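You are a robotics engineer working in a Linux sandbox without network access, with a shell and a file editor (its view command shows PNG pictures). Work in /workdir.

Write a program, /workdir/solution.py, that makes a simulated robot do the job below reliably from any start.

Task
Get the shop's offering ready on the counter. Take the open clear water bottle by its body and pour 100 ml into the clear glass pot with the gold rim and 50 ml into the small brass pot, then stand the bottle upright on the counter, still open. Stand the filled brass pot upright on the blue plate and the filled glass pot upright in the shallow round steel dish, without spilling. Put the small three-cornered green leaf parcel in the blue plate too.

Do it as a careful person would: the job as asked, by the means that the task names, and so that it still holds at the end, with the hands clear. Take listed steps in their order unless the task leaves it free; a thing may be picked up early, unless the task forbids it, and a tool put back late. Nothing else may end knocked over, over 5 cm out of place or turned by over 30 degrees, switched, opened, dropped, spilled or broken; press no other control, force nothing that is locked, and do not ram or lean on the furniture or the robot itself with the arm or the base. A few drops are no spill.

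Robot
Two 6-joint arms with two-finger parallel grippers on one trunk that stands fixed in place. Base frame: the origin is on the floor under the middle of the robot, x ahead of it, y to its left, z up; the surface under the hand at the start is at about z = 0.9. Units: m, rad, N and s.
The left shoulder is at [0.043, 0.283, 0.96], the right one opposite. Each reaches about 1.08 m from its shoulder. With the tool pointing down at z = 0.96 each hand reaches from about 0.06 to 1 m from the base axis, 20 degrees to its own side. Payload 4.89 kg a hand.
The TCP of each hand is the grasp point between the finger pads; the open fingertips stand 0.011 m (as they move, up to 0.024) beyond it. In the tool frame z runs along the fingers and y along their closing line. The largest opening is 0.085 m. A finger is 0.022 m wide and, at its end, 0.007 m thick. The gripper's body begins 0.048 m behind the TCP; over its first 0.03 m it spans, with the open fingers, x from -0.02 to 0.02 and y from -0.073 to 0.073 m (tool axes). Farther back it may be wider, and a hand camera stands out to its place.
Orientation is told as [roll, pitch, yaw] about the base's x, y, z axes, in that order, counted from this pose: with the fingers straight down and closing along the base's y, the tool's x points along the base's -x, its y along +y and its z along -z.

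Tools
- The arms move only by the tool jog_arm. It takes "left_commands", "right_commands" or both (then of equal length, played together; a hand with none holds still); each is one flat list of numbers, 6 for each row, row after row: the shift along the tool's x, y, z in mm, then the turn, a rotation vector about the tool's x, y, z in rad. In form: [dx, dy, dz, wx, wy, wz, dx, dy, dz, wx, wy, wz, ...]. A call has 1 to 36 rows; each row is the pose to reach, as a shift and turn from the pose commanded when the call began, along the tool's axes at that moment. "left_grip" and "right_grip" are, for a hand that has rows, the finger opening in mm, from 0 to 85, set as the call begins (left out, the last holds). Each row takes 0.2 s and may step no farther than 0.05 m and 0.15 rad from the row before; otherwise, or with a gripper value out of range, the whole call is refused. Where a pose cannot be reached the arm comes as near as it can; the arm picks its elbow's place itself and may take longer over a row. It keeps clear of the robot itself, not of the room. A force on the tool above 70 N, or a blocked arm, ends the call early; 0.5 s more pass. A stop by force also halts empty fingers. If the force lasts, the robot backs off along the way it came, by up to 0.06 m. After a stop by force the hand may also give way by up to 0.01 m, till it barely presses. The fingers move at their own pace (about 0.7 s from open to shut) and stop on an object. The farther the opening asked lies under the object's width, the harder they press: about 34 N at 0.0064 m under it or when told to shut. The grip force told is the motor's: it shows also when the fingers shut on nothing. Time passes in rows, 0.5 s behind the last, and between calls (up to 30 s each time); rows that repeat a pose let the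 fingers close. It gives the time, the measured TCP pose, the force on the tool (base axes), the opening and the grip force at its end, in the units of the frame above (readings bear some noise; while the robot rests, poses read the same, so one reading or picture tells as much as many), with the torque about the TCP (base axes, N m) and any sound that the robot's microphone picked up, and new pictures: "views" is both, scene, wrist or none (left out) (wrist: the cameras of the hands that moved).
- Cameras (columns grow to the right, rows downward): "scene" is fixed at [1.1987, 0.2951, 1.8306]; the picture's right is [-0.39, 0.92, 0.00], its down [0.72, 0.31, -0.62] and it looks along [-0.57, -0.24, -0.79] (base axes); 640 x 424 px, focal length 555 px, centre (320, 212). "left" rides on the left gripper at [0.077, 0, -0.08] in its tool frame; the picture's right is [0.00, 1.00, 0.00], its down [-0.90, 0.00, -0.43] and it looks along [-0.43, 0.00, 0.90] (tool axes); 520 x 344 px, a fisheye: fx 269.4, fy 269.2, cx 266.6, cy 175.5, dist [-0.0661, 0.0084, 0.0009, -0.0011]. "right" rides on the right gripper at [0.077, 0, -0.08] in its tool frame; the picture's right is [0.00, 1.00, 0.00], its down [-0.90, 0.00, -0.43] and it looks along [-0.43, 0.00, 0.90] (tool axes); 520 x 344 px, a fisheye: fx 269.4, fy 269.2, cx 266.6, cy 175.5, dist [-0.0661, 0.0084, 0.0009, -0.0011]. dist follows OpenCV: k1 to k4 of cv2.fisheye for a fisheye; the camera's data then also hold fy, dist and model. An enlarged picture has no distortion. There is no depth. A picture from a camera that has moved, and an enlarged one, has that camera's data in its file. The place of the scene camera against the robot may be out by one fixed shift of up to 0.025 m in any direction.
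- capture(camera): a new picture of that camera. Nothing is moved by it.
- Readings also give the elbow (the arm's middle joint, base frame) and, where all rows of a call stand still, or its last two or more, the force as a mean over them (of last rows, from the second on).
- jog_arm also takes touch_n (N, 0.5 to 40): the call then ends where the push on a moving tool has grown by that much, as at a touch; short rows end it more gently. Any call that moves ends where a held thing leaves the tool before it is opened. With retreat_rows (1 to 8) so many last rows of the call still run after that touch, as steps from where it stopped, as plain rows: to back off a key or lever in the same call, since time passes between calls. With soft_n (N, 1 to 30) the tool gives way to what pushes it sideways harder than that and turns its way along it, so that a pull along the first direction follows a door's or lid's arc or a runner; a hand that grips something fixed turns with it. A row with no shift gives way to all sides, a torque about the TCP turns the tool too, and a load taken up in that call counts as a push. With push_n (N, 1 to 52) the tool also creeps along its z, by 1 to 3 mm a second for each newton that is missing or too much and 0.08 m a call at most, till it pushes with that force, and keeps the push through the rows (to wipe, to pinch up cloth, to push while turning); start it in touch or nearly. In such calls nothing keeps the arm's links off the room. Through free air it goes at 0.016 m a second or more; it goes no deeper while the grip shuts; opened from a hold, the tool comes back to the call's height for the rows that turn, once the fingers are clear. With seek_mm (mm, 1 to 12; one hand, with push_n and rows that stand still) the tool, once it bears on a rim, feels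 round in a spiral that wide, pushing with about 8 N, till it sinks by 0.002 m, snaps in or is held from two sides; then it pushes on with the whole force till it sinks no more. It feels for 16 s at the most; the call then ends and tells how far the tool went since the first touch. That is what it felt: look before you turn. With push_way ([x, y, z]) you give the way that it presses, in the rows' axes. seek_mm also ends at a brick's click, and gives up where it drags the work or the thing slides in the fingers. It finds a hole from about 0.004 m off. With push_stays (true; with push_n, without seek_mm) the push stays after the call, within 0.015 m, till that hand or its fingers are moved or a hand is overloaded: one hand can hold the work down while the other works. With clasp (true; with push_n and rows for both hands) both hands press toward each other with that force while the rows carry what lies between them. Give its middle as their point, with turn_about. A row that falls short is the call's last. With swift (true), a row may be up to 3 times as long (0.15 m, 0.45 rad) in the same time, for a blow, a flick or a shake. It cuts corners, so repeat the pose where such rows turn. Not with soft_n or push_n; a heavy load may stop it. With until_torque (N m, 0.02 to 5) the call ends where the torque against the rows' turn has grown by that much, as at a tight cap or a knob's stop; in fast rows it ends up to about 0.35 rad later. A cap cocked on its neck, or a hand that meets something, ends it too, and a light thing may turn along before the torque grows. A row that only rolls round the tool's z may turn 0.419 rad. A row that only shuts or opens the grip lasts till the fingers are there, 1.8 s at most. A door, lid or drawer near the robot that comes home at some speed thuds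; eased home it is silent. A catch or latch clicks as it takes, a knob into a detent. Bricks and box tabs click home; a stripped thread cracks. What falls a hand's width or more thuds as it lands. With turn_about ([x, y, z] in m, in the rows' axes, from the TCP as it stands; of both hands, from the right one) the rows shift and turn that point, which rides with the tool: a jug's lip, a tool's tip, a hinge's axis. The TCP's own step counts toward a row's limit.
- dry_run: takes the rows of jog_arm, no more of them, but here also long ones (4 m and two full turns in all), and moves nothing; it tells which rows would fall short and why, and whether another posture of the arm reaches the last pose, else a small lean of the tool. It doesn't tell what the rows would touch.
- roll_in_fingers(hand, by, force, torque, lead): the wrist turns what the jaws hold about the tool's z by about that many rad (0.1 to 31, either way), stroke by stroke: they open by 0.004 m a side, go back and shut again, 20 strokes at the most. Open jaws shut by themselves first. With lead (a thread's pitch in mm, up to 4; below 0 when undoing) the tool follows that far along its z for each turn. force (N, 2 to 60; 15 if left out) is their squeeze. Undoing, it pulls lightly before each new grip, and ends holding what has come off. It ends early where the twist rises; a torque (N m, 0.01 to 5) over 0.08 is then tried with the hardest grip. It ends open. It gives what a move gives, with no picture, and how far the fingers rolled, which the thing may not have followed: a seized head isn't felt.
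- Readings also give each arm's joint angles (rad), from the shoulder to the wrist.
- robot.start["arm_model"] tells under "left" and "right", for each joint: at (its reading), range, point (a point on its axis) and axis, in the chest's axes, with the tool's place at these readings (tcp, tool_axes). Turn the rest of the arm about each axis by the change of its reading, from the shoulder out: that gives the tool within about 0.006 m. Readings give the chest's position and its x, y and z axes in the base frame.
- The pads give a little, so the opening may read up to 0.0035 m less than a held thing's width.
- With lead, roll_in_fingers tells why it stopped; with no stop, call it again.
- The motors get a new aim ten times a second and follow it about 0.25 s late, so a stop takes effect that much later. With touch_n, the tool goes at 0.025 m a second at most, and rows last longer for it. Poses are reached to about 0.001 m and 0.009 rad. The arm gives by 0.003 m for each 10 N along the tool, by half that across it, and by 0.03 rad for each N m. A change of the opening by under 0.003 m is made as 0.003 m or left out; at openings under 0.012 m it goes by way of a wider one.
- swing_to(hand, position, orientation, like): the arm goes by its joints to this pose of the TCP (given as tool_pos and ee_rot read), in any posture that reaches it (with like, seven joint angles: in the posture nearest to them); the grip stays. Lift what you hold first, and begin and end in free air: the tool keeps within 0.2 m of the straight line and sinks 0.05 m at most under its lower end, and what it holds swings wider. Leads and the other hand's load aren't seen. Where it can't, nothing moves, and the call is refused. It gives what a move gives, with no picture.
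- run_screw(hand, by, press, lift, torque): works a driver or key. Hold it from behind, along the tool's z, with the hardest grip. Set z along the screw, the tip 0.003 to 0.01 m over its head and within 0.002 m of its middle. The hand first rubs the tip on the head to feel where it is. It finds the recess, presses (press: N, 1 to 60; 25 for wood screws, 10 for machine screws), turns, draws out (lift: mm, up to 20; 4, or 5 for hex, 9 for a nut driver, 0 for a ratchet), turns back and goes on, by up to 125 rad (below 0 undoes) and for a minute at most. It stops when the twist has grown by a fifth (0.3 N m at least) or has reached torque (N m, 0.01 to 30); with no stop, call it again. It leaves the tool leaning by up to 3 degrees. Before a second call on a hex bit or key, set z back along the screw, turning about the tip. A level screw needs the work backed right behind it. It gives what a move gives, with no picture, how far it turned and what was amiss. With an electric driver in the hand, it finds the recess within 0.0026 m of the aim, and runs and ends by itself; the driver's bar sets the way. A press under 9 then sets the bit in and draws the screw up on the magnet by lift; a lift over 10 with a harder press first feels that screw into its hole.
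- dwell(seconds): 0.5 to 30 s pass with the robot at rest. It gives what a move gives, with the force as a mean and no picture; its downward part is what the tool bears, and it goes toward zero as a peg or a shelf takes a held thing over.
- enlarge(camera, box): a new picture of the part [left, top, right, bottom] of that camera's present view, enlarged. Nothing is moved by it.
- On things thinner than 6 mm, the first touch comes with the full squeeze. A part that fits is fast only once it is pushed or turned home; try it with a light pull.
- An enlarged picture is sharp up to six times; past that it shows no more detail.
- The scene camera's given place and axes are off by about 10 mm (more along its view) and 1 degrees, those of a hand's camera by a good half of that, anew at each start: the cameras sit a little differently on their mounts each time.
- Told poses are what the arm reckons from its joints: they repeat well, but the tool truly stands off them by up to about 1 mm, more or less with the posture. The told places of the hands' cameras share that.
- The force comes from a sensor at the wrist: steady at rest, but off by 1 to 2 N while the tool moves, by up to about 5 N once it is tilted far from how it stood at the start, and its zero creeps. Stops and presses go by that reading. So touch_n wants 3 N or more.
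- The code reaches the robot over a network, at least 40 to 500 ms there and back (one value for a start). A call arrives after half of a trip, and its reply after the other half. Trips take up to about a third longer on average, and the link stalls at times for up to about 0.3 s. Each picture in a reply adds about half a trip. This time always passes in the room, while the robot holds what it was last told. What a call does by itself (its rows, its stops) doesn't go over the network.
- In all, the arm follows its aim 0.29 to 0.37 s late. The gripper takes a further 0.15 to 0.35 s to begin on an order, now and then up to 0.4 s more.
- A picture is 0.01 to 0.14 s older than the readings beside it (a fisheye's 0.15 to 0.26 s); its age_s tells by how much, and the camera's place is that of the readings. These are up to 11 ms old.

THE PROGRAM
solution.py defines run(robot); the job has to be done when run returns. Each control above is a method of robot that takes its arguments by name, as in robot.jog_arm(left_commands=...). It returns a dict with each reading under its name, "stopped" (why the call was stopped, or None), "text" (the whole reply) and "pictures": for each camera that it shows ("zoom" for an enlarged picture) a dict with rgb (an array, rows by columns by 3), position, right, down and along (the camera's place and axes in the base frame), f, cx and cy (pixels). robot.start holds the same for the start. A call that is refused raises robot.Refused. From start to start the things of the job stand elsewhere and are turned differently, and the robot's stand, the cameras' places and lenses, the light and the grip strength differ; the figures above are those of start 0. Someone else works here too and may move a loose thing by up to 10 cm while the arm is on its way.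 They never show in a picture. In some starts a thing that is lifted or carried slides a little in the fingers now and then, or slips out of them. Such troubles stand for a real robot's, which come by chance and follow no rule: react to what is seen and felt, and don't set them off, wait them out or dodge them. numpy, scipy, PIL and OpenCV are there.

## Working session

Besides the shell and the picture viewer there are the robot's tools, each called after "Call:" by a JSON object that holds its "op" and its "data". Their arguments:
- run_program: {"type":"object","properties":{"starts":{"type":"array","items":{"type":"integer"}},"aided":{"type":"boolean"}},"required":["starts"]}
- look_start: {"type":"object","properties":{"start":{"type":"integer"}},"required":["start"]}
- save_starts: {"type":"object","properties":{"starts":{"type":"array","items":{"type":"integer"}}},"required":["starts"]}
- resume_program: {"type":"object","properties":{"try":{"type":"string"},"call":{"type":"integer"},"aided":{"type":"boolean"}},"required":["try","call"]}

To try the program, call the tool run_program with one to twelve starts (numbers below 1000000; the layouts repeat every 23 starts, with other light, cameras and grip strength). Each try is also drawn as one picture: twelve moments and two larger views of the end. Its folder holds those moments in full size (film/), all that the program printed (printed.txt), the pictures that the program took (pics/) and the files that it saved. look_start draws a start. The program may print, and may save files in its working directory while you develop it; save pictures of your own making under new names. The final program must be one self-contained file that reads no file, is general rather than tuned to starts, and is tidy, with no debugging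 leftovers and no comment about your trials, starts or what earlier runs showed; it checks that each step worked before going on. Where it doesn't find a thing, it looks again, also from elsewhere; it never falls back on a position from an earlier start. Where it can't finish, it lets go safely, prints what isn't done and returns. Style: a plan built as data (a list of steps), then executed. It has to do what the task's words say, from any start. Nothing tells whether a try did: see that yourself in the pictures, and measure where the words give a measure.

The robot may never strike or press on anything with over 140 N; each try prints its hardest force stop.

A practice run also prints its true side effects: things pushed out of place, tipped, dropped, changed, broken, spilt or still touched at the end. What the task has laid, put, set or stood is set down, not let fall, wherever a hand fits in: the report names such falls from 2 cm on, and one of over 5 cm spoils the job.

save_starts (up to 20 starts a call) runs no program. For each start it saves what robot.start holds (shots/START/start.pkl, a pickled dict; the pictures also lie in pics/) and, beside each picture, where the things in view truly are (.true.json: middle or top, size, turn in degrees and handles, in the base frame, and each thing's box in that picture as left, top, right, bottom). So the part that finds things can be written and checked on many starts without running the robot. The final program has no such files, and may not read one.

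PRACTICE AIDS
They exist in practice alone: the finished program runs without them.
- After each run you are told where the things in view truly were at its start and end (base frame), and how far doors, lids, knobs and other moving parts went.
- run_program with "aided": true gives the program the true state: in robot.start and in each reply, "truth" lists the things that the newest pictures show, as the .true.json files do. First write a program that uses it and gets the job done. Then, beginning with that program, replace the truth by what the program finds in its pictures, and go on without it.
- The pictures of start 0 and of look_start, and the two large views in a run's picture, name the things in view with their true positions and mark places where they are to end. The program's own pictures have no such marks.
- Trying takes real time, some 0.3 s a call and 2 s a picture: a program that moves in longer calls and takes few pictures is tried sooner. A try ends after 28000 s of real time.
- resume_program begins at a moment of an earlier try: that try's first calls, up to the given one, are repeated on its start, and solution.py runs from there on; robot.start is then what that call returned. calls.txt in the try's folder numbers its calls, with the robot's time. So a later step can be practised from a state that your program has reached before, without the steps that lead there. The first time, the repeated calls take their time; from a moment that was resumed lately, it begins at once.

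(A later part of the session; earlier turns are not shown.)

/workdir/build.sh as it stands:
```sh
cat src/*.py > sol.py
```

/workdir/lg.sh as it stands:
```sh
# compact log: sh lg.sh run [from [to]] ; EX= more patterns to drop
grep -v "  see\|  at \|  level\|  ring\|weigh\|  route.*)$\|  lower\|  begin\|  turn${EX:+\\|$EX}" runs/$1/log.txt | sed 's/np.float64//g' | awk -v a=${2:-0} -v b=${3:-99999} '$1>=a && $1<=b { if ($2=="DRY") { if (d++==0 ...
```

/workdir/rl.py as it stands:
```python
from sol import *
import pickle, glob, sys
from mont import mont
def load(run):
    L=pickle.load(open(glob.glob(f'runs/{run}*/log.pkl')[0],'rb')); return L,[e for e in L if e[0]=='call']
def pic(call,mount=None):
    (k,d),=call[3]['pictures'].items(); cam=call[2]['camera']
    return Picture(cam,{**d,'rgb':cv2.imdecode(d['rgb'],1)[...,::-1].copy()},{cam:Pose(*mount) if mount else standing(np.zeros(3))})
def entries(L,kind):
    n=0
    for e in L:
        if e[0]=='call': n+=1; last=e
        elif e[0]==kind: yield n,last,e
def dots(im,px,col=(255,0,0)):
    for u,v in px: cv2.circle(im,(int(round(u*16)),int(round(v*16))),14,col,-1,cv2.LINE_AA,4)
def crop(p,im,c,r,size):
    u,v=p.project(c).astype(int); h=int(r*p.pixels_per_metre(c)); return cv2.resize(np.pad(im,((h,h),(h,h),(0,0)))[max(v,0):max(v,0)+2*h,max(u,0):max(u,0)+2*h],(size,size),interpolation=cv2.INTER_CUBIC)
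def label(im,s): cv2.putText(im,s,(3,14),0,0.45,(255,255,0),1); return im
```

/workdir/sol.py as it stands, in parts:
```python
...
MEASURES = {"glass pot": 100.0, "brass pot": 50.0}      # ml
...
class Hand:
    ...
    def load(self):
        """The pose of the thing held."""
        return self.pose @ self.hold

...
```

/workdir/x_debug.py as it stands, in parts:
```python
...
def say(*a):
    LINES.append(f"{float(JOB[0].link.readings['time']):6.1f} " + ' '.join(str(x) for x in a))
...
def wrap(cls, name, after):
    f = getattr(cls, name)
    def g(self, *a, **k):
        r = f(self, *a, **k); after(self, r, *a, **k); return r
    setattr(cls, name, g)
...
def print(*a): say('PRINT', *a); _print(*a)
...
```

Call:
{"op": "resume_program", "data": {"try": "020_start1032", "call": 233}}

```text
start 1032: the program ran to its end; ended at 432 s after 73 calls; force stops 0; side effects: brass pot tipped; spilled 43 ml or g; something was spilt; picture: runs/024_start1032/film.png
truly, at the start (base frame, m): water bottle middle [0.525, 0.074, 1.041], turned -77.0 degrees; glass pot middle [0.615, -0.153, 0.934], turned 129.0 degrees; brass pot middle [0.711, 0.109, 0.93], turned 173.0 degrees; counter top top [0.773, 0.1, 0.9], turned -90.0 degrees; blue plate middle [0.56, 0.479, 0.913], turned -80.0 degrees; parts dish middle [0.546, -0.322, 0.911], turned -162.0 degrees; leaf parcel middle [0.585, 0.236, 0.91], turned -128.0 degrees
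truly, at the end (base frame, m): water bottle middle [0.53, 0.014, 1.041], turned -108.0 degrees; glass pot middle [0.615, -0.153, 0.934], turned 129.0 degrees; brass pot middle [0.633, 0.198, 0.928], turned 26.0 degrees; counter top top [0.773, 0.1, 0.9], turned -90.0 degrees; blue plate middle [0.56, 0.479, 0.913], turned -80.0 degrees; parts dish middle [0.546, -0.322, 0.911], turned -162.0 degrees; leaf parcel middle [0.583, 0.238, 0.91], turned -128.0 degrees; small silver reel spool middle [0.872, 0.43, 0.962], turned -103.0 degrees; small silver reel rotor middle [0.873, 0.418, 0.946], turned to -0.0 degrees (shut 0.0, open 360.0); small silver reel middle [0.844, 0.414, 0.938], turned -103.0 degrees; small silver reel bail middle [0.892, 0.442, 0.959], turned to -0.0 degrees (shut 0.0, open 118.0); torn tissue scrap middle [0.882, 0.27, 0.906], its own corners [[0.854, 0.258, 0.902], [0.889, 0.245, 0.9], [0.898, 0.276, 0.902], [0.879, 0.298, 0.9]], 64% lying open; medium silver reel drag knob middle [0.923, 0.169, 0.99], turned -129.0 degrees; medium silver reel spool middle [0.916, 0.154, 0.97], turned -129.0 degrees; small silver reel drag knob middle [0.907, 0.335, 0.906], turned -90.0 degrees; crumpled tissue middle [0.815, 0.077, 0.912], its own corners [[0.836, 0.148, 0.911], [0.881, 0.129, 0.914], [0.789, 0.011, 0.9], [0.769, 0.006, 0.91]], 20% lying open
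truly, parts that move: medium silver reel rotor turns from 0 (shut) to 360 (open) degrees: -0 at the start, -0 to -0 on the way, -0 at the end; small silver reel rotor turns from 0 (shut) to 360 (open) degrees: -0 at the start, -0 to -0 on the way, -0 at the end; medium silver reel bail turns from 0 (shut) to 118 (open) degrees: -0 at the start, -0 to -0 on the way, -0 at the end; small silver reel bail turns from 0 (shut) to 118 (open) degrees: -0 at the start, -0 to -0 on the way, -0 at the end
glass pot upright [ 0.616 -0.153  0.9  ] 1.0
brass pot the brass pot has fallen and is not seen to stand upright [0.634 0.197 0.9  ] 0.31
```

```bash
cd /workdir; for s in 1047 1040 1039; do echo == $s; grep -E "level|VOLUME|DOSE|STANCE" runs/022_start$s/log.txt | sed 's/  */ /g' | cut -c1-70; done | head -130
```

```text
== 1047
 40.0 level right [0.1656 0.7004] 552.8 #55
 40.0 level left [0.1656 0.5411] 552.8 #56
 40.0 level scene [0.1662 0.6681] 554.9 #57
 40.0 VOLUME 553.4836028695033
 100.7 STANCE left glass pot [315. -90.] 0.0
 107.2 level right [0.1649 0.664 ] 550.7 #88
 107.2 level scene [0.1645 0.6113] 549.3 #89
 107.2 VOLUME 550.0936426006401
 117.9 DOSE 72.0 rows 28 as if 550.1
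 135.7 level right [0.1482 0.6062] 494.2 #101
 135.7 level scene [0.1486 0.7655] 495.5 #102
 135.7 VOLUME 494.7297964267862
 146.4 DOSE 30.1 rows 12 as if 484.7
 160.7 level right [0.1404 0.5937] 467.9 #114
 160.7 level scene [0.1406 0.7464] 468.6 #115
 160.7 VOLUME 468.17070174041646
 171.8 DOSE 14.4 rows 6 as if 456.1
 185.3 level right [0.1361 0.5668] 453.4 #127
 185.3 level scene [0.1369 0.5754] 456.1 #128
 185.3 VOLUME 454.5305077866681
 196.1 DOSE 4.4 rows 5 as if 442.0
 209.3 level right [0.1345 0.5761] 447.9 #140
 209.3 level scene [0.1337 0.4665] 445.2 #141
 209.3 VOLUME 446.7200901314062
 223.5 STANCE left brass pot [345. -90.] 0.0
 229.8 level right [0.1351 0.5423] 450.0 #160
 229.8 level scene [0.1347 0.5298] 448.6 #161
 229.8 VOLUME 449.3245621539123
 240.8 DOSE 33.0 rows 13 as if 443.0
 255.9 level right [0.1251 0.5727] 416.1 #173
 255.9 level scene [0.1245 0.5323] 414.0 #174
 255.9 VOLUME 415.0626878006831
 267.0 DOSE 12.8 rows 5 as if 409.5
 280.3 level right [0.1215 0.526 ] 403.9 #186
 280.3 level scene [0.1205 0.5552] 400.6 #187
 280.3 VOLUME 402.2819309633293
 295.3 DOSE 3.0 rows 5 as if 396.7
 308.6 level right [0.1211 0.5666] 402.6 #203
 308.6 level scene [0.1203 0.6214] 399.9 #204
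 308.6 VOLUME 401.2561183924475
 337.6 level scene [0.1182 0.5809] 392.8 #222
 337.6 level right [0.1188 0.4547] 394.8 #223
 337.6 VOLUME 393.80250283871584
== 1040
 29.2 level right [0.1732 0.6859] 578.5 #55
 29.2 level left [0.174 0.5761] 581.2 #56
 29.2 level scene [0.1732 0.6797] 578.5 #57
 29.2 VOLUME 579.5983506083949
 71.5 STANCE left glass pot [345. -90.] 0.0
 75.3 level right [0.1733 0.6576] 578.8 #88
 75.3 level scene [0.1737 0.765 ] 580.2 #89
 75.3 VOLUME 579.3259717774888
 83.5 DOSE 72.0 rows 28 as if 579.3
 99.3 level right [0.1521 0.7295] 507.2 #101
 99.3 level scene [0.1529 0.8098] 509.9 #102
 99.3 VOLUME 508.2147527391549
 107.6 DOSE 21.5 rows 9 as if 507.7
 119.6 level right [0.1456 0.6612] 485.5 #114
 119.6 level scene [0.1464 0.7978] 488.2 #115
 119.6 VOLUME 486.51734858592545
 127.9 DOSE 7.1 rows 5 as if 486.1
 139.0 level right [0.1426 0.6854] 475.2 #127
 139.0 level scene [0.1432 0.7694] 477.2 #128
 139.0 VOLUME 475.9533327415993
 152.7 STANCE left brass pot [345. -90.] 0.0
 156.3 level right [0.1432 0.6734] 477.2 #149
 156.3 level scene [0.1436 0.7658] 478.5 #150
 156.3 VOLUME 477.6363854227124
 164.7 DOSE 33.0 rows 13 as if 478.6
 177.4 level right [0.1345 0.5944] 447.8 #162
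 177.4 level scene [0.1351 0.8071] 449.8 #163
 177.4 VOLUME 448.42509076926194
 185.8 DOSE 16.2 rows 7 as if 447.1
 197.5 level right [0.1299 0.6754] 432.3 #175
 197.5 level scene [0.1299 0.8143] 432.3 #176
 197.5 VOLUME 432.25892561900605
 205.8 DOSE 4.6 rows 5 as if 431.0
 217.0 level right [0.1272 0.6327] 423.3 #188
 217.0 level scene [0.1278 0.8139] 425.3 #189
 217.0 VOLUME 423.9838969282139
 243.6 level scene [0.1269 0.6776] 422.3 #207
 243.6 level right [0.1265 0.7047] 420.9 #208
 243.6 VOLUME 421.3716528410856
== 1039
 33.5 level right [0.1318 0.6812] 438.6 #52
 33.5 level left [0.1324 0.6428] 440.6 #53
 33.5 level scene [0.132 0.6669] 439.3 #54
 33.5 VOLUME 439.69904761835227
 78.0 STANCE right glass pot [345. 90.] 0.0
 82.5 level left [0.1315 0.6335] 437.6 #80
 82.5 level scene [0.1361 0.6494] 453.1 #81
 82.5 VOLUME 438.22437008842314
 91.6 DOSE 72.0 rows 28 as if 438.2
 108.3 level left [0.1129 0.5952] 374.8 #93
 108.3 level scene [0.1175 0.662 ] 390.4 #94
 108.3 VOLUME 375.51080277782205
 117.7 DOSE 26.1 rows 11 as if 369.9
 130.8 level left [0.1059 0.5787] 351.3 #106
 130.8 level scene [0.1117 0.5437] 370.9 #107
 130.8 VOLUME 352.1308014360672
 140.2 DOSE 11.6 rows 5 as if 344.9
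 152.5 level left [0.1024 0.5897] 339.5 #119
 152.5 level scene [0.1086 0.5261] 360.4 #120
 152.5 VOLUME 340.3642105205989
 165.8 STANCE right brass pot [30. 90.] 0.0
 170.2 level left [0.1019 0.575 ] 337.5 #139
 170.2 level scene [0.1061 0.4484] 351.7 #140
 170.2 VOLUME 340.0322789481283
 179.5 DOSE 33.0 rows 13 as if 335.8
 192.8 level left [0.093 0.5808] 307.4 #152
 192.8 level scene [0.0974 0.451 ] 322.3 #153
 192.8 VOLUME 310.05188710692477
 202.2 DOSE 15.7 rows 7 as if 304.0
 214.5 level left [0.0874 0.5533] 288.6 #165
 214.5 level scene [0.0924 0.4336] 305.5 #166
 214.5 VOLUME 288.57108727163325
 236.2 level left [0.0887 0.7927] 292.9 #184
 236.2 level scene [0.0911 0.6607] 301.1 #185
 236.2 VOLUME 294.24276275404253
```

```bash
cd /workdir; cat > x_force.py <<'E'

wrap(Job, '__init__', lambda s, r, robot: s.fallen.update(MEASURES))
wrap(Job, 'check_upright', lambda s, r, pot: say('UPRIGHT', pot, round(FIT[1].quality, 2)))
E
sh build.sh; cat sol.py x_debug.py x_force.py > solution.py; python3 -c "import solution"
```

```text
(no output)
```

Call:
{"op": "run_program", "data": {"starts": [1049,1050,1051,1052,1053,1054,1055,1056]}}

```text
start 1049: the program ran to its end; ended at 406 s after 361 calls; force stops 0; side effects: none; picture: runs/025_start1049/film.png
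truly, at the start (base frame, m): water bottle middle [0.621, -0.094, 1.041], turned 78.0 degrees; glass pot middle [0.75, -0.307, 0.934], turned 8.0 degrees; brass pot middle [0.68, 0.075, 0.93], turned -27.0 degrees; counter top top [0.823, 0.051, 0.9], turned -90.0 degrees; blue plate middle [0.632, 0.391, 0.913], turned 25.0 degrees; parts dish middle [0.645, -0.503, 0.911], turned 175.0 degrees; leaf parcel middle [0.532, 0.147, 0.91], turned -8.0 degrees
truly, at the end (base frame, m): water bottle middle [0.627, -0.133, 1.041], turned 136.0 degrees; glass pot middle [0.645, -0.502, 0.938], turned -30.0 degrees; brass pot middle [0.633, 0.428, 0.934], turned 3.0 degrees; counter top top [0.823, 0.051, 0.9], turned -90.0 degrees; blue plate middle [0.632, 0.391, 0.913], turned 25.0 degrees; parts dish middle [0.645, -0.503, 0.911], turned 175.0 degrees; leaf parcel middle [0.614, 0.352, 0.916], turned -43.0 degrees
truly, parts that move: large silver reel bail turns from 0 (shut) to 118 (open) degrees: -0 at the start, -0 to -0 on the way, -0 at the end; large silver reel rotor turns from 0 (shut) to 360 (open) degrees: 0 at the start, 0 to 0 on the way, 0 at the end; medium silver reel rotor turns from 0 (shut) to 360 (open) degrees: -0 at the start, -0 to -0 on the way, -0 at the end; medium silver reel crank turns from 0 (shut) to 360 (open) degrees: -0 at the start, -0 to -0 on the way, -0 at the end; small silver reel rotor turns from 0 (shut) to 360 (open) degrees: -0 at the start, -0 to -0 on the way, -0 at the end; small silver reel crank turns from 0 (shut) to 360 (open) degrees: -0 at the start, -0 to -0 on the way, -0 at the end; small silver reel grip turns from 0 (shut) to 360 (open) degrees: 0 at the start, 0 to 0 on the way, 0 at the end; bronze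 reel rotor turns from 0 (shut) to 360 (open) degrees: -0 at the start, -0 to -0 on the way, -0 at the end
Poured 100 ml into the glass pot
Poured 50 ml into the brass pot
The bottle holds 147 ml less than before
Done
The brass pot slipped out of the fingers on the way and may have lost water
The glass pot slipped out of the fingers on the way and may have lost water

start 1050: the program ran to its end; ended at 367 s after 338 calls; force stops 0; side effects: none; picture: runs/025_start1050/film.png
truly, at the start (base frame, m): water bottle middle [0.543, -0.081, 1.041], turned -126.0 degrees; glass pot middle [0.566, -0.234, 0.934], turned -127.0 degrees; brass pot middle [0.538, 0.045, 0.93], turned 116.0 degrees; counter top top [0.773, 0.0, 0.9], turned -90.0 degrees; blue plate middle [0.552, 0.528, 0.913], turned 46.0 degrees; parts dish middle [0.478, -0.506, 0.911], turned -2.0 degrees; leaf parcel middle [0.576, 0.258, 0.91], turned 144.0 degrees
truly, at the end (base frame, m): water bottle middle [0.674, -0.032, 1.041], turned -137.0 degrees; glass pot middle [0.479, -0.505, 0.938], turned -157.0 degrees; brass pot middle [0.551, 0.565, 0.934], turned 172.0 degrees; counter top top [0.773, 0.0, 0.9], turned -90.0 degrees; blue plate middle [0.552, 0.528, 0.913], turned 46.0 degrees; parts dish middle [0.478, -0.506, 0.911], turned -2.0 degrees; leaf parcel middle [0.554, 0.499, 0.917], turned -118.0 degrees
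truly, parts that move: bronze reel bail turns from 0 (shut) to 118 (open) degrees: -0 at the start, -0 to -0 on the way, -0 at the end; bronze reel rotor turns from 0 (shut) to 360 (open) degrees: -0 at the start, -0 to -0 on the way, -0 at the end; small silver reel bail turns from 0 (shut) to 118 (open) degrees: -0 at the start, -0 to -0 on the way, -0 at the end; small silver reel rotor turns from 0 (shut) to 360 (open) degrees: -0 at the start, -0 to -0 on the way, -0 at the end; large silver reel bail turns from 0 (shut) to 118 (open) degrees: -0 at the start, -0 to -0 on the way, -0 at the end; medium silver reel rotor turns from 0 (shut) to 360 (open) degrees: -0 at the start, -0 to -0 on the way, -0 at the end; large silver reel rotor turns from 0 (shut) to 360 (open) degrees: 0 at the start, 0 to 0 on the way, 0 at the end; medium silver reel bail turns from 0 (shut) to 118 (open) degrees: -0 at the start, -0 to -0 on the way, -0 at the end
Poured 99 ml into the glass pot
Poured 48 ml into the brass pot
The bottle holds 142 ml less than before
Done
The brass pot slipped out of the fingers on the way and may have lost water
The glass pot slipped out of the fingers on the way and may have lost water

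start 1051: the program ran to its end; ended at 430 s after 401 calls; force stops 0; side effects: none; picture: runs/025_start1051/film.png
truly, at the start (base frame, m): water bottle middle [0.507, 0.034, 1.041], turned 157.0 degrees; glass pot middle [0.574, -0.212, 0.934], turned 167.0 degrees; brass pot middle [0.708, 0.154, 0.93], turned -168.0 degrees; counter top top [0.773, 0.1, 0.9], turned -90.0 degrees; blue plate middle [0.575, 0.592, 0.913], turned -92.0 degrees; parts dish middle [0.526, -0.438, 0.911], turned 60.0 degrees; leaf parcel middle [0.582, 0.179, 0.91], turned -152.0 degrees; small silver reel spool middle [0.872, 0.43, 0.962], turned -103.0 degrees; small silver reel rotor middle [0.873, 0.418, 0.946], turned to -0.0 degrees (shut 0.0, open 360.0); small silver reel middle [0.844, 0.414, 0.938], turned -103.0 degrees; small silver reel bail middle [0.892, 0.442, 0.959], turned to -0.0 degrees (shut 0.0, open 118.0); small silver reel crank middle [0.878, 0.435, 0.913], turned to -0.0 degrees (shut 0.0, open 360.0)
truly, at the end (base frame, m): water bottle middle [0.532, -0.013, 1.041], turned -166.0 degrees; glass pot middle [0.525, -0.438, 0.938], turned 154.0 degrees; brass pot middle [0.576, 0.627, 0.934], turned -154.0 degrees; counter top top [0.773, 0.1, 0.9], turned -90.0 degrees; blue plate middle [0.575, 0.592, 0.913], turned -92.0 degrees; parts dish middle [0.526, -0.438, 0.911], turned 60.0 degrees; leaf parcel middle [0.578, 0.561, 0.917], turned -118.0 degrees
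truly, parts that move: small silver reel rotor turns from 0 (shut) to 360 (open) degrees: -0 at the start, -0 to -0 on the way, -0 at the end; small silver reel bail turns from 0 (shut) to 118 (open) degrees: -0 at the start, -0 to -0 on the way, -0 at the end; small silver reel crank turns from 0 (shut) to 360 (open) degrees: -0 at the start, -0 to -0 on the way, -0 at the end; large silver reel bail turns from 0 (shut) to 118 (open) degrees: -0 at the start, -0 to -0 on the way, -0 at the end; large silver reel rotor turns from 0 (shut) to 360 (open) degrees: 0 at the start, 0 to 0 on the way, 0 at the end; medium silver reel rotor turns from 0 (shut) to 360 (open) degrees: -0 at the start, -0 to -0 on the way, -0 at the end; medium silver reel bail turns from 0 (shut) to 118 (open) degrees: -0 at the start, -0 to -0 on the way, -0 at the end; medium silver reel crank turns from 0 (shut) to 360 (open) degrees: -0 at the start, -0 to -0 on the way, -0 at the end
Poured 101 ml into the glass pot
Poured 49 ml into the brass pot
The bottle holds 157 ml less than before
put the parcel in the plate: the parcel has slipped out of the fingers
Done
The brass pot slipped out of the fingers on the way and may have lost water
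The glass pot slipped out of the fingers on the way and may have lost water

start 1052: the program ran to its end; ended at 257 s after 298 calls; force stops 0; side effects: spilled 48 ml or g; something was spilt; picture: runs/025_start1052/film.png
truly, at the start (base frame, m): water bottle middle [0.637, -0.034, 1.041], turned -131.0 degrees; glass pot middle [0.606, -0.235, 0.934], turned 148.0 degrees; brass pot middle [0.656, 0.204, 0.93], turned 61.0 degrees; counter top top [0.873, 0.05, 0.9], turned -90.0 degrees; blue plate middle [0.626, 0.433, 0.913], turned -173.0 degrees; parts dish middle [0.681, -0.438, 0.911], turned -125.0 degrees; leaf parcel middle [0.78, 0.202, 0.91], turned -179.0 degrees
truly, at the end (base frame, m): water bottle middle [0.628, 0.011, 1.041], turned -100.0 degrees; glass pot middle [0.606, -0.235, 0.934], turned 148.0 degrees; brass pot middle [0.656, 0.204, 0.93], turned 61.0 degrees; counter top top [0.873, 0.05, 0.9], turned -90.0 degrees; blue plate middle [0.626, 0.433, 0.913], turned -173.0 degrees; parts dish middle [0.681, -0.438, 0.911], turned -125.0 degrees; leaf parcel middle [0.78, 0.202, 0.91], turned -179.0 degrees
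truly, parts that move: large silver reel bail turns from 0 (shut) to 118 (open) degrees: -0 at the start, -0 to -0 on the way, -0 at the end; large silver reel rotor turns from 0 (shut) to 360 (open) degrees: 0 at the start, 0 to 0 on the way, 0 at the end; medium silver reel rotor turns from 0 (shut) to 360 (open) degrees: -0 at the start, -0 to -0 on the way, -0 at the end; small silver reel rotor turns from 0 (shut) to 360 (open) degrees: -0 at the start, -0 to -0 on the way, -0 at the end; small silver reel bail turns from 0 (shut) to 118 (open) degrees: -0 at the start, -0 to -0 on the way, -0 at the end; small silver reel crank turns from 0 (shut) to 360 (open) degrees: -0 at the start, -0 to -0 on the way, -0 at the end
Poured 99 ml into the glass pot
Poured 48 ml into the brass pot
The bottle holds 148 ml less than before
stand the brass pot on the plate: the brass pot has fallen and is not seen to stand upright
stand the brass pot on the plate: the brass pot has fallen and is not seen to stand upright
stand the brass pot on the plate: the brass pot has fallen and is not seen to stand upright
stand the brass pot on the plate: the brass pot has fallen and is not seen to stand upright
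stand the brass pot on the plate: the brass pot has fallen and is not seen to stand upright
stand the brass pot on the plate: the brass pot has fallen and is not seen to stand upright
stand the brass pot on the plate: the brass pot has fallen and is not seen to stand upright
stand the brass pot on the plate: the brass pot has fallen and is not seen to stand upright
stand the brass pot on the plate: the brass pot has fallen and is not seen to stand upright
Not done: stand the brass pot on the plate; stand the glass pot in the dish; put the parcel in the plate; clear the hands and check the offering

start 1053: the program ran to its end; ended at 435 s after 344 calls; force stops 0; side effects: none; picture: runs/025_start1053/film.png
truly, at the start (base frame, m): water bottle middle [0.612, -0.145, 1.041], turned -27.0 degrees; glass pot middle [0.475, -0.238, 0.934], turned 12.0 degrees; brass pot middle [0.508, -0.012, 0.93], turned -83.0 degrees; counter top top [0.773, 0.001, 0.9], turned -90.0 degrees; blue plate middle [0.518, 0.531, 0.913], turned -35.0 degrees; parts dish middle [0.583, -0.366, 0.911], turned -94.0 degrees; leaf parcel middle [0.672, 0.072, 0.91], turned 152.0 degrees; bottle cap middle [0.72, -0.1, 0.908], turned -90.0 degrees
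truly, at the end (base frame, m): water bottle middle [0.676, -0.157, 1.041], turned 0.0 degrees; glass pot middle [0.583, -0.366, 0.938], turned -19.0 degrees; brass pot middle [0.5, 0.562, 0.934], turned -24.0 degrees; counter top top [0.773, 0.001, 0.9], turned -90.0 degrees; blue plate middle [0.518, 0.531, 0.913], turned -35.0 degrees; parts dish middle [0.583, -0.366, 0.911], turned -94.0 degrees; leaf parcel middle [0.516, 0.501, 0.916], turned -103.0 degrees
truly, parts that move: bronze reel bail turns from 0 (shut) to 118 (open) degrees: -0 at the start, -0 to -0 on the way, -0 at the end; bronze reel rotor turns from 0 (shut) to 360 (open) degrees: -0 at the start, -0 to -0 on the way, -0 at the end; small silver reel bail turns from 0 (shut) to 118 (open) degrees: -0 at the start, -0 to -0 on the way, -0 at the end; large silver reel bail turns from 0 (shut) to 118 (open) degrees: -0 at the start, -0 to -0 on the way, -0 at the end; large silver reel rotor turns from 0 (shut) to 360 (open) degrees: 0 at the start, 0 to 0 on the way, 0 at the end; medium silver reel rotor turns from 0 (shut) to 360 (open) degrees: -0 at the start, -0 to -0 on the way, -0 at the end; small silver reel rotor turns from 0 (shut) to 360 (open) degrees: -0 at the start, -0 to -0 on the way, -0 at the end; small silver reel crank turns from 0 (shut) to 360 (open) degrees: -0 at the start, -0 to -0 on the way, -0 at the end
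Poured 99 ml into the glass pot
Poured 53 ml into the brass pot
The bottle holds 151 ml less than before
Done
The brass pot slipped out of the fingers on the way and may have lost water
The glass pot slipped out of the fingers on the way and may have lost water

start 1054: the program ran to its end; ended at 433 s after 352 calls; force stops 0; side effects: none; picture: runs/025_start1054/film.png
truly, at the start (base frame, m): water bottle middle [0.693, 0.137, 1.041], turned 56.0 degrees; glass pot middle [0.732, -0.128, 0.934], turned -64.0 degrees; brass pot middle [0.778, 0.245, 0.93], turned 35.0 degrees; counter top top [0.823, 0.1, 0.9], turned -90.0 degrees; blue plate middle [0.609, 0.552, 0.913], turned 18.0 degrees; parts dish middle [0.527, -0.186, 0.911], turned -105.0 degrees; leaf parcel middle [0.551, 0.057, 0.91], turned -112.0 degrees
truly, at the end (base frame, m): water bottle middle [0.75, 0.081, 1.041], turned 38.0 degrees; glass pot middle [0.526, -0.185, 0.938], turned -94.0 degrees; brass pot middle [0.609, 0.589, 0.934], turned 50.0 degrees; counter top top [0.823, 0.1, 0.9], turned -90.0 degrees; blue plate middle [0.609, 0.552, 0.913], turned 18.0 degrees; parts dish middle [0.527, -0.186, 0.911], turned -105.0 degrees; leaf parcel middle [0.589, 0.512, 0.916], turned -43.0 degrees
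truly, parts that move: medium silver reel rotor turns from 0 (shut) to 360 (open) degrees: -0 at the start, -0 to -0 on the way, -0 at the end; medium silver reel crank turns from 0 (shut) to 360 (open) degrees: -0 at the start, -0 to -0 on the way, -0 at the end; large silver reel bail turns from 0 (shut) to 118 (open) degrees: -0 at the start, -0 to -0 on the way, -0 at the end; medium silver reel bail turns from 0 (shut) to 118 (open) degrees: -0 at the start, -0 to -0 on the way, -0 at the end; medium silver reel anti-reverse switch turns from -22 (shut) to 22 (open) degrees: -22 at the start, -22 to -22 on the way, -22 at the end; large silver reel rotor turns from 0 (shut) to 360 (open) degrees: 0 at the start, 0 to 0 on the way, 0 at the end; small silver reel rotor turns from 0 (shut) to 360 (open) degrees: -0 at the start, -0 to -0 on the way, -0 at the end; small silver reel crank turns from 0 (shut) to 360 (open) degrees: -0 at the start, -0 to -0 on the way, -0 at the end
Poured 101 ml into the glass pot
Poured 48 ml into the brass pot
The bottle holds 152 ml less than before
Done
The brass pot slipped out of the fingers on the way and may have lost water
The glass pot slipped out of the fingers on the way and may have lost water

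start 1055: the program ran to its end; ended at 608 s after 397 calls; force stops 0; side effects: none; picture: runs/025_start1055/film.png
truly, at the start (base frame, m): water bottle middle [0.525, 0.074, 1.041], turned -77.0 degrees; glass pot middle [0.615, -0.153, 0.934], turned 129.0 degrees; brass pot middle [0.711, 0.109, 0.93], turned 173.0 degrees; counter top top [0.773, 0.1, 0.9], turned -90.0 degrees; blue plate middle [0.56, 0.479, 0.913], turned -80.0 degrees; parts dish middle [0.546, -0.322, 0.911], turned -162.0 degrees; leaf parcel middle [0.585, 0.236, 0.91], turned -128.0 degrees
truly, at the end (base frame, m): water bottle middle [0.518, 0.022, 1.041], turned -108.0 degrees; glass pot middle [0.546, -0.323, 0.938], turned 116.0 degrees; brass pot middle [0.559, 0.516, 0.934], turned -172.0 degrees; counter top top [0.773, 0.1, 0.9], turned -90.0 degrees; blue plate middle [0.56, 0.479, 0.913], turned -80.0 degrees; parts dish middle [0.546, -0.322, 0.911], turned -162.0 degrees; leaf parcel middle [0.562, 0.449, 0.917], turned -118.0 degrees
truly, parts that move: small silver reel rotor turns from 0 (shut) to 360 (open) degrees: -0 at the start, -0 to -0 on the way, -0 at the end; large silver reel bail turns from 0 (shut) to 118 (open) degrees: -0 at the start, -0 to -0 on the way, -0 at the end; medium silver reel rotor turns from 0 (shut) to 360 (open) degrees: -0 at the start, -0 to -0 on the way, -0 at the end; large silver reel rotor turns from 0 (shut) to 360 (open) degrees: 0 at the start, 0 to 0 on the way, 0 at the end; medium silver reel bail turns from 0 (shut) to 118 (open) degrees: -0 at the start, -0 to -0 on the way, -0 at the end; medium silver reel crank turns from 0 (shut) to 360 (open) degrees: -0 at the start, -0 to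 -0 on the way, -0 at the end; bronze reel rotor turns from 0 (shut) to 360 (open) degrees: -0 at the start, -0 to -0 on the way, -0 at the end; bronze reel bail turns from 0 (shut) to 118 (open) degrees: -0 at the start, -0 to -0 on the way, -0 at the end
Poured 100 ml into the glass pot
Poured 50 ml into the brass pot
The bottle holds 175 ml less than before
Done
The brass pot slipped out of the fingers on the way and may have lost water
The glass pot slipped out of the fingers on the way and may have lost water

start 1056: the program ran to its end; ended at 392 s after 352 calls; force stops 0; side effects: none; picture: runs/025_start1056/film.png
truly, at the start (base frame, m): water bottle middle [0.473, -0.132, 1.041], turned -66.0 degrees; glass pot middle [0.645, -0.174, 0.934], turned 128.0 degrees; brass pot middle [0.514, 0.014, 0.93], turned 99.0 degrees; counter top top [0.773, 0.05, 0.9], turned -90.0 degrees; blue plate middle [0.554, 0.427, 0.913], turned -138.0 degrees; parts dish middle [0.497, -0.446, 0.911], turned -3.0 degrees; leaf parcel middle [0.497, 0.174, 0.91], turned -50.0 degrees
truly, at the end (base frame, m): water bottle middle [0.677, 0.038, 1.041], turned -122.0 degrees; glass pot middle [0.496, -0.446, 0.938], turned 100.0 degrees; brass pot middle [0.554, 0.463, 0.934], turned 144.0 degrees; counter top top [0.773, 0.05, 0.9], turned -90.0 degrees; blue plate middle [0.554, 0.427, 0.913], turned -138.0 degrees; parts dish middle [0.497, -0.446, 0.911], turned -3.0 degrees; leaf parcel middle [0.536, 0.388, 0.915], turned -43.0 degrees
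truly, parts that move: small silver reel rotor turns from 0 (shut) to 360 (open) degrees: -0 at the start, -0 to -0 on the way, -0 at the end; bronze reel bail turns from 0 (shut) to 118 (open) degrees: -0 at the start, -0 to -0 on the way, -0 at the end; large silver reel bail turns from 0 (shut) to 118 (open) degrees: -0 at the start, -0 to -0 on the way, -0 at the end; medium silver reel bail turns from 0 (shut) to 118 (open) degrees: -0 at the start, -0 to -0 on the way, -0 at the end; medium silver reel rotor turns from 0 (shut) to 360 (open) degrees: -0 at the start, -0 to -0 on the way, -0 at the end; large silver reel rotor turns from 0 (shut) to 360 (open) degrees: 0 at the start, 0 to 0 on the way, 0 at the end; small silver reel crank turns from 0 (shut) to 360 (open) degrees: -0 at the start, -0 to -0 on the way, -0 at the end; bronze reel rotor turns from 0 (shut) to 360 (open) degrees: -0 at the start, -0 to -0 on the way, -0 at the end
Poured 103 ml into the glass pot
Poured 53 ml into the brass pot
The bottle holds 159 ml less than before
Done
The brass pot slipped out of the fingers on the way and may have lost water
The glass pot slipped out of the fingers on the way and may have lost water
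```

```bash
cd /workdir; grep -E "brass|STEP|SEARCH|STANCE|MOVED|UNSEEN|DOSE" runs/025_start1052/log.txt | sed 's/  */ /g' | cut -c1-110 | head -90; cat t17.py
```

```text
 0.0 STEP find the things
 7.3 see brass pot left q0.90 [5 1 0] #16
 7.3 see brass pot right q0.98 [1 0 0] #17
 7.3 see brass pot scene q0.15 [-46 40 21] REJECT #18
 7.3 SEARCH ['bottle', 'glass pot', 'brass pot', 'plate', 'dish', 'parcel', 'cap'] missing []
 25.0 see brass pot left q0.65 [0 4 0] #40
 25.0 see brass pot scene q0.15 [-51 57 9] REJECT #41
 25.0 STEP pour 100 ml into the glass pot
 48.7 UNSEEN glass pot
 48.7 SEARCH ['glass pot'] missing ['glass pot']
 54.6 UNSEEN cap
 54.6 SEARCH ['cap'] missing []
 60.9 UNSEEN glass pot
 60.9 SEARCH ['glass pot'] missing ['glass pot']
 75.2 STANCE right glass pot [ 0. 90.] 0.0
 86.0 DOSE 72.0 rows 28 as if 457.2
 108.8 DOSE 25.3 rows 10 as if 388.3
 128.3 DOSE 11.8 rows 5 as if 364.4
 139.0 POURED {'glass pot': np.float64(98.75731084414444), 'brass pot': 0.0}
 139.0 STEP pour 50 ml into the brass pot
 139.0 see brass pot scene q0.00 [-6 -2 -1] REJECT #160
 139.0 UNSEEN brass pot
 139.0 see brass pot scene q0.27 [-18 65 -36] REJECT #164
 139.0 see brass pot scene q0.94 [0 3 0] #165
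 139.0 SEARCH ['brass pot'] missing []
 139.0 see brass pot scene q0.88 [0 0 0] #167
 139.0 UNSEEN plate
 139.0 SEARCH ['plate'] missing ['plate']
 139.0 UNSEEN parcel
 139.0 SEARCH ['parcel'] missing []
 147.5 see brass pot left q0.08 [ 55 -50 -45] REJECT #180
 147.5 see brass pot scene q0.94 [0 0 0] #181
 153.1 see brass pot left q0.10 [ 54 -48 -43] REJECT #185
 153.1 see brass pot scene q0.98 [0 0 0] #186
 153.1 STANCE right brass pot [30. 90.] 0.0
 161.9 see brass pot left q0.06 [ 54 -48 -44] REJECT #195
 161.9 see brass pot scene q0.83 [0 0 0] #196
 163.9 BOOK brass pot +33.0 poured 33.0 volume 326.0 surplus -3.7
 163.9 DOSE 33.0 rows 13 as if 355.2
 176.3 BOOK brass pot -1.8 poured 31.2 volume 327.7 surplus -3.7
 182.1 see brass pot left q0.08 [ 54 -49 -44] REJECT #208
 182.1 see brass pot scene q0.81 [0 0 0] #209
 184.3 BOOK brass pot +14.8 poured 46.1 volume 312.9 surplus -4.8
 184.3 DOSE 14.8 rows 6 as if 322.9
 195.3 BOOK brass pot +2.0 poured 48.1 volume 310.9 surplus -4.8
 195.3 POURED {'glass pot': np.float64(98.75731084414444), 'brass pot': np.float64(48.08134063605684)}
 195.3 STEP stand the bottle on the counter
 195.3 UNSEEN glass pot
 195.3 SEARCH ['glass pot'] missing ['glass pot']
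 195.3 see brass pot left q0.08 [ 53 -47 -43] REJECT #223
 195.3 see brass pot scene q0.98 [0 0 0] #224
 195.3 UNSEEN plate
 195.3 SEARCH ['plate'] missing []
 215.5 STEP measure what is left in the bottle
 215.5 PRINT Poured 48 ml into the brass pot
 215.5 STEP stand the brass pot on the plate
 215.5 see brass pot left q0.02 [ 60 -50 -50] REJECT #250
 215.5 see brass pot scene q0.96 [0 0 0] #251
 220.2 see brass pot left q0.04 [ 70 -63 -61] REJECT #254
 220.2 PRINT stand the brass pot on the plate: the brass pot has fallen and is not seen to stand upright
 220.2 see brass pot left q0.06 [ 68 -60 -58] REJECT #255
 220.2 see brass pot scene q0.98 [0 0 0] #256
 222.6 see brass pot left q0.08 [ 138 -99 -131] REJECT #259
 222.6 PRINT stand the brass pot on the plate: the brass pot has fallen and is not seen to stand upright
 222.6 see brass pot left q0.08 [ 141 -102 -135] REJECT #260
 222.6 see brass pot scene q0.96 [0 0 0] #261
 226.0 see brass pot left q0.06 [ 33 -26 -14] REJECT #264
 226.0 PRINT stand the brass pot on the plate: the brass pot has fallen and is not seen to stand upright
 226.0 see brass pot left q0.00 [ 14 -20 4] REJECT #265
 226.0 see brass pot scene q0.96 [0 0 0] #266
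 228.8 see brass pot left q0.00 [0 0 0] REJECT #269
 228.8 PRINT stand the brass pot on the plate: the brass pot has fallen and is not seen to stand upright
 228.8 see brass pot left q0.00 [0 0 0] REJECT #270
 228.8 see brass pot scene q0.92 [0 0 0] #271
 231.4 see brass pot left q0.02 [19 9 21] REJECT #274
 231.4 PRINT stand the brass pot on the plate: the brass pot has fallen and is not seen to stand upright
 231.4 see brass pot left q0.04 [ 20 -21 -3] REJECT #275
 231.4 see brass pot scene q0.92 [0 0 0] #276
 234.9 see brass pot left q0.06 [ 142 -103 -137] REJECT #279
 234.9 PRINT stand the brass pot on the plate: the brass pot has fallen and is not seen to stand upright
 234.9 see brass pot left q0.08 [ 138 -99 -129] REJECT #280
 234.9 see brass pot scene q0.94 [0 0 0] #281
 240.0 see brass pot left q0.00 [0 0 0] REJECT #284
 240.0 PRINT stand the brass pot on the plate: the brass pot has fallen and is not seen to stand upright
 240.0 see brass pot left q0.00 [0 0 0] REJECT #285
 240.0 see brass pot scene q0.96 [0 0 0] #286
 242.7 see brass pot left q0.00 [15 -9 4] REJECT #289
 242.7 PRINT stand the brass pot on the plate: the brass pot has fallen and is not seen to stand upright
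 242.7 see brass pot left q0.00 [11 -2 3] REJECT #290
 242.7 see brass pot scene q0.94 [0 0 0] #291
from rl import *
L,C=load(sys.argv[1]); ims=[]
for n in map(int,sys.argv[2:]):
    p=pic(C[n-1]); ims.append(label(cv2.resize(p.rgb.astype(np.uint8),(int(330*p.rgb.shape[1]/p.rgb.shape[0]),330),interpolation=cv2.INTER_AREA),f'{n} {p.camera}'))
mont(ims,'view/a.png',4,1)
```

View /workdir/runs/025_start1052/film.png

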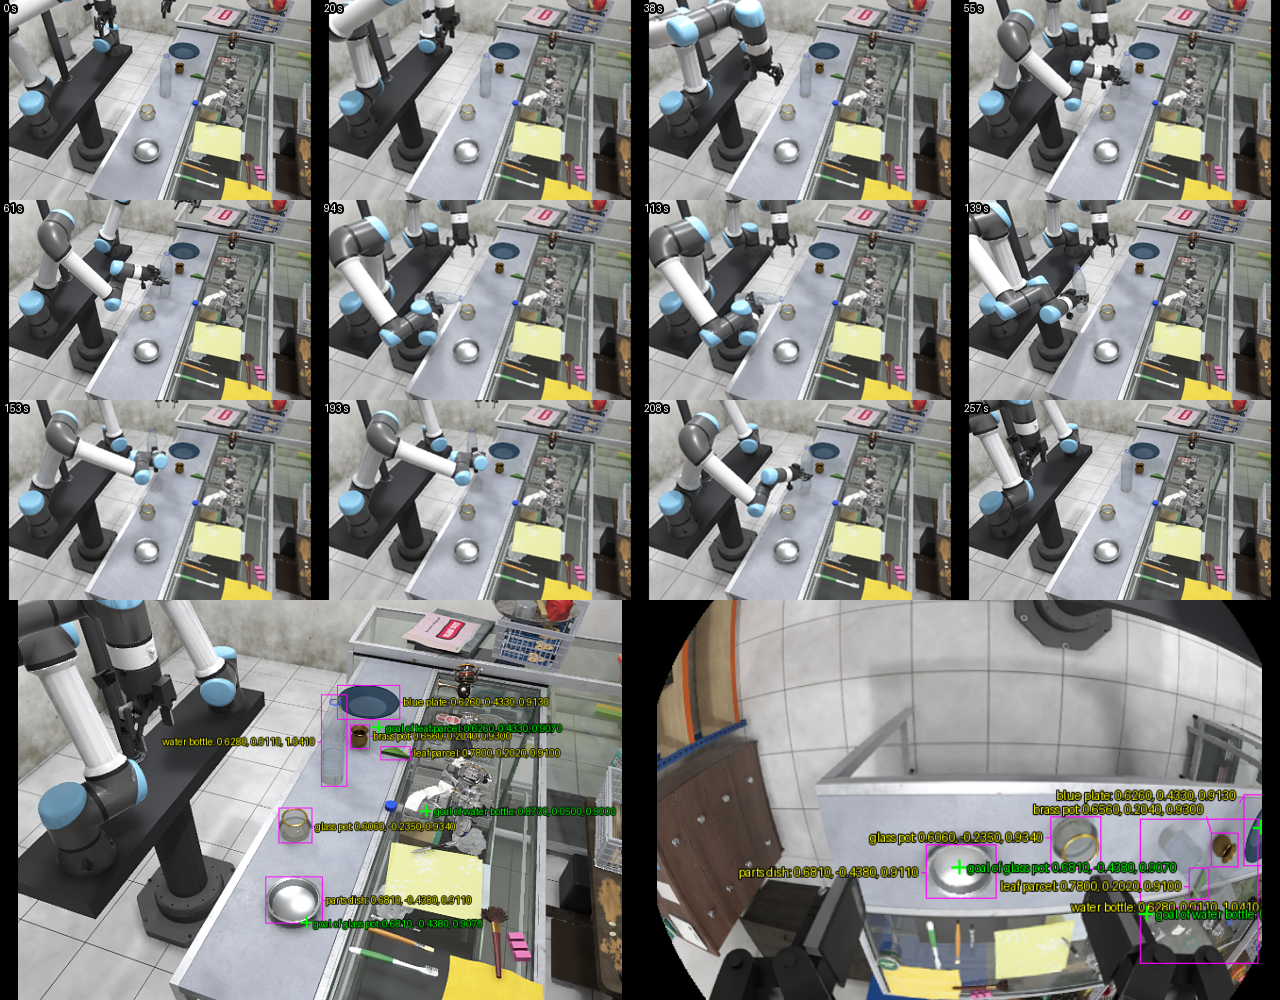

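```bash
cd /workdir; sed -n '1,100p' runs/025_start1052/log.txt | sed 's/  */ /g' | cut -c1-110; python3 - <<'E'
import pickle,numpy as np
from scipy.spatial.transform import Rotation
L=pickle.load(open('runs/025_start1052/log.pkl','rb')); last={}; n=0
for e in L:
    if e[0]=='call': n+=1
    if e[0]=='sight':
        m=np.r_[e[6][0]*1e3,np.degrees(Rotation.from_matrix(e[6][1]).as_rotvec())].round(1)
        if e[2] not in last or np.abs(m-last[e[2]]).max()>1.5: print(n,e[1],e[2],m); last[e[2]]=m
E
```

```text
 0.0 STEP find the things
 3.3 route left [0.53 0.24 1.34] (3, np.float64(1.34))
 5.0 route right [ 0.53 -0.24 1.34] (3, np.float64(1.34))
 7.3 see bottle right q0.96 [ 8 11 0] #10
 7.3 see bottle left q0.88 [ 12 -14 0] #11
 7.3 see bottle scene q0.00 [0 0 0] REJECT #12
 7.3 see glass pot right q1.00 [1 0 0] #13
 7.3 see glass pot left q0.89 [4 0 0] #14
 7.3 see glass pot scene q0.07 [-3 31 12] REJECT #15
 7.3 see brass pot left q0.90 [5 1 0] #16
 7.3 see brass pot right q0.98 [1 0 0] #17
 7.3 see brass pot scene q0.15 [-46 40 21] REJECT #18
 7.3 see plate left q1.00 [ 1 -3 0] #19
 7.3 see plate scene q0.00 [-33 40 -1] REJECT #20
 7.3 see plate right q1.00 [ 2 -3 0] #21
 7.3 see dish right q0.80 [ 13 -14 0] #22
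 7.3 see dish left q0.73 [ 14 -13 0] #23
 7.3 see dish scene q0.71 [-42 44 0] REJECT #24
 7.3 see parcel left q0.81 [1 6 0] #25
 7.3 see parcel right q0.60 [1 7 0] #26
 7.3 see parcel scene q0.00 [ 6 -5 0] REJECT #27
 7.3 see cap right q1.00 [2 1 0] #28
 7.3 see cap left q1.00 [2 0 0] #29
 7.3 see cap scene q0.00 [0 0 0] REJECT #30
 7.3 SEARCH ['bottle', 'glass pot', 'brass pot', 'plate', 'dish', 'parcel', 'cap'] missing []
 7.3 route left [0.6 0.42 1.29] (3, np.float64(1.34))
 20.5 route right [ 0.6 -0.42 1.29] (3, np.float64(1.34))
 25.0 see bottle right q0.99 [-1 -4 0] #35
 25.0 see bottle scene q0.00 [0 0 0] REJECT #36
 25.0 see glass pot right q0.98 [-1 0 0] #37
 25.0 see glass pot scene q0.07 [-4 29 14] REJECT #38
 25.0 see glass pot left q0.50 [0 6 0] GLIMPSE #39
 25.0 see brass pot left q0.65 [0 4 0] #40
 25.0 see brass pot scene q0.15 [-51 57 9] REJECT #41
 25.0 see plate left q1.00 [0 1 0] #42
 25.0 see plate scene q0.00 [-39 35 -3] REJECT #43
 25.0 see plate right q0.54 [-1 -1 0] #44
 25.0 see dish right q0.85 [ 0 -1 0] #45
 25.0 see dish scene q0.53 [-48 36 0] REJECT #46
 25.0 see dish left q0.54 [-1 5 0] #47
 25.0 see parcel left q0.95 [-1 0 0] #48
 25.0 see parcel right q1.00 [-1 1 0] #49
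 25.0 see parcel scene q0.00 [ 6 -5 0] REJECT #50
 25.0 see cap right q1.00 [-1 1 0] #51
 25.0 see cap left q0.98 [ 0 -1 0] #52
 25.0 see cap scene q0.00 [0 0 0] REJECT #53
 25.0 STEP pour 100 ml into the glass pot
 25.0 see bottle right q0.99 [0 1 0] #54
 25.0 see bottle scene q0.00 [0 0 0] REJECT #55
 25.0 level right [0.1368 0.6821] 455.5 #56
 25.0 level left [0.1362 0.6678] 453.5 #57
 25.0 level scene [0.2302 0.2466] 749.7 #58
 25.0 VOLUME 454.407669411372
 25.0 route left [0.4 0.42 1.3 ] (3, np.float64(1.3))
 39.2 route right [ 0.56 -0.08 1.01] (3, np.float64(1.29))
 43.3 see bottle left q0.70 [ 1 -3 0] #64
 43.3 see bottle scene q0.00 [0 0 0] REJECT #65
 48.7 SEIZED right bottle 0.0628 36.8
 48.7 see glass pot scene q0.00 [0 0 0] REJECT #69
 48.7 UNSEEN glass pot
 48.7 see glass pot scene q0.82 [ 32 -73 76] REJECT #73
 48.7 see glass pot left q0.00 [0 0 0] REJECT #74
 48.7 see glass pot scene q0.00 [0 0 0] REJECT #75
 48.7 SEARCH ['glass pot'] missing ['glass pot']
 48.7 route left [ 0.55 -0.13 1.21] (3, np.float64(1.3))
 54.6 see glass pot left q1.00 [0 1 0] #78
 54.6 see glass pot scene q0.00 [0 0 0] REJECT #79
 54.6 see glass pot left q1.00 [0 1 0] #80
 54.6 see dish left q0.66 [-1 2 0] #81
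 54.6 see cap scene q0.00 [0 0 0] REJECT #82
 54.6 UNSEEN cap
 54.6 see cap scene q0.00 [0 0 0] REJECT #86
 54.6 see cap scene q0.90 [-2 6 0] #87
 54.6 see cap left q0.00 [0 0 0] REJECT #88
 54.6 SEARCH ['cap'] missing []
 54.6 route left [0.65 0.19 1.32] (3, np.float64(1.319))
 60.9 see glass pot scene q0.07 [ 1 20 -1] REJECT #92
 60.9 UNSEEN glass pot
 60.9 see glass pot scene q0.88 [ 22 -51 53] REJECT #96
 60.9 see glass pot scene q0.00 [0 0 0] REJECT #97
 60.9 see glass pot left q0.00 [0 0 0] REJECT #98
 60.9 see glass pot left q0.00 [0 0 0] REJECT #99
 60.9 see glass pot scene q0.00 [0 0 0] REJECT #100
 60.9 SEARCH ['glass pot'] missing ['glass pot']
 60.9 route left [ 0.55 -0.13 1.21] (3, np.float64(1.32))
 66.4 see glass pot left q1.00 [0 0 0] #104
 66.4 see glass pot scene q0.07 [ 1 21 -2] REJECT #105
 66.4 route right [ 0.46 -0.24 1.02] (4, np.float64(1.024))
 75.2 see glass pot left q1.00 [0 0 0] #111
 75.2 see glass pot scene q0.07 [ 1 18 0] REJECT #112
 75.2 STANCE right glass pot [ 0. 90.] 0.0
 76.7 ring left 0.38 [ 0.4644 -0.235 1.1812] #114
 76.7 ring scene 0.0 [ 0.4588 -0.2704 1.1583] #115
 76.7 hold turn -1.19 ring [-3.2 0. -1.2] w 0.0628 sd 1.1
 78.4 level left [0.1368 0.6912] 455.6 #117
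 78.4 level scene [0.1376 0.3033] 458.3 #118
 78.4 VOLUME 457.1507836141586
 84.1 ring left 0.35 [ 0.5822 -0.2323 1.0079] #120
 84.1 ring scene 0.1 [ 0.5342 -0.2109 1.0024] #121
 84.1 hold turn -0.27 ring [-0.7 0. 1.5] w 0.0632 sd 0.6
10 bottle right [0. 0. 0. 0. 0. 0.]
11 bottle left [0. 0. 0. 0. 0. 0.]
12 bottle scene [0. 0. 0. 0. 0. 0.]
13 glass pot right [-0.8 -2.7  6.8  0.1 -0.1 -0. ]
14 glass pot left [ 0.8 -3.8 11.8  0.1  0.2  0.1]
19 plate left [ 1.3 -2.2  9.9  0.6  0.2  0. ]
37 glass pot right [-2.2 -4.3  5.7 -0.2 -0.2 -0.1]
42 plate left [ 2.6 -0.5 10.2  0.6 -0.   0.3]
92 glass pot scene [ 0.   8.7  7.4 -0.5 -0.1  0.1]
167 brass pot scene [ 0.  13.1 10.9 -1.2 -0.1  0.1]
```

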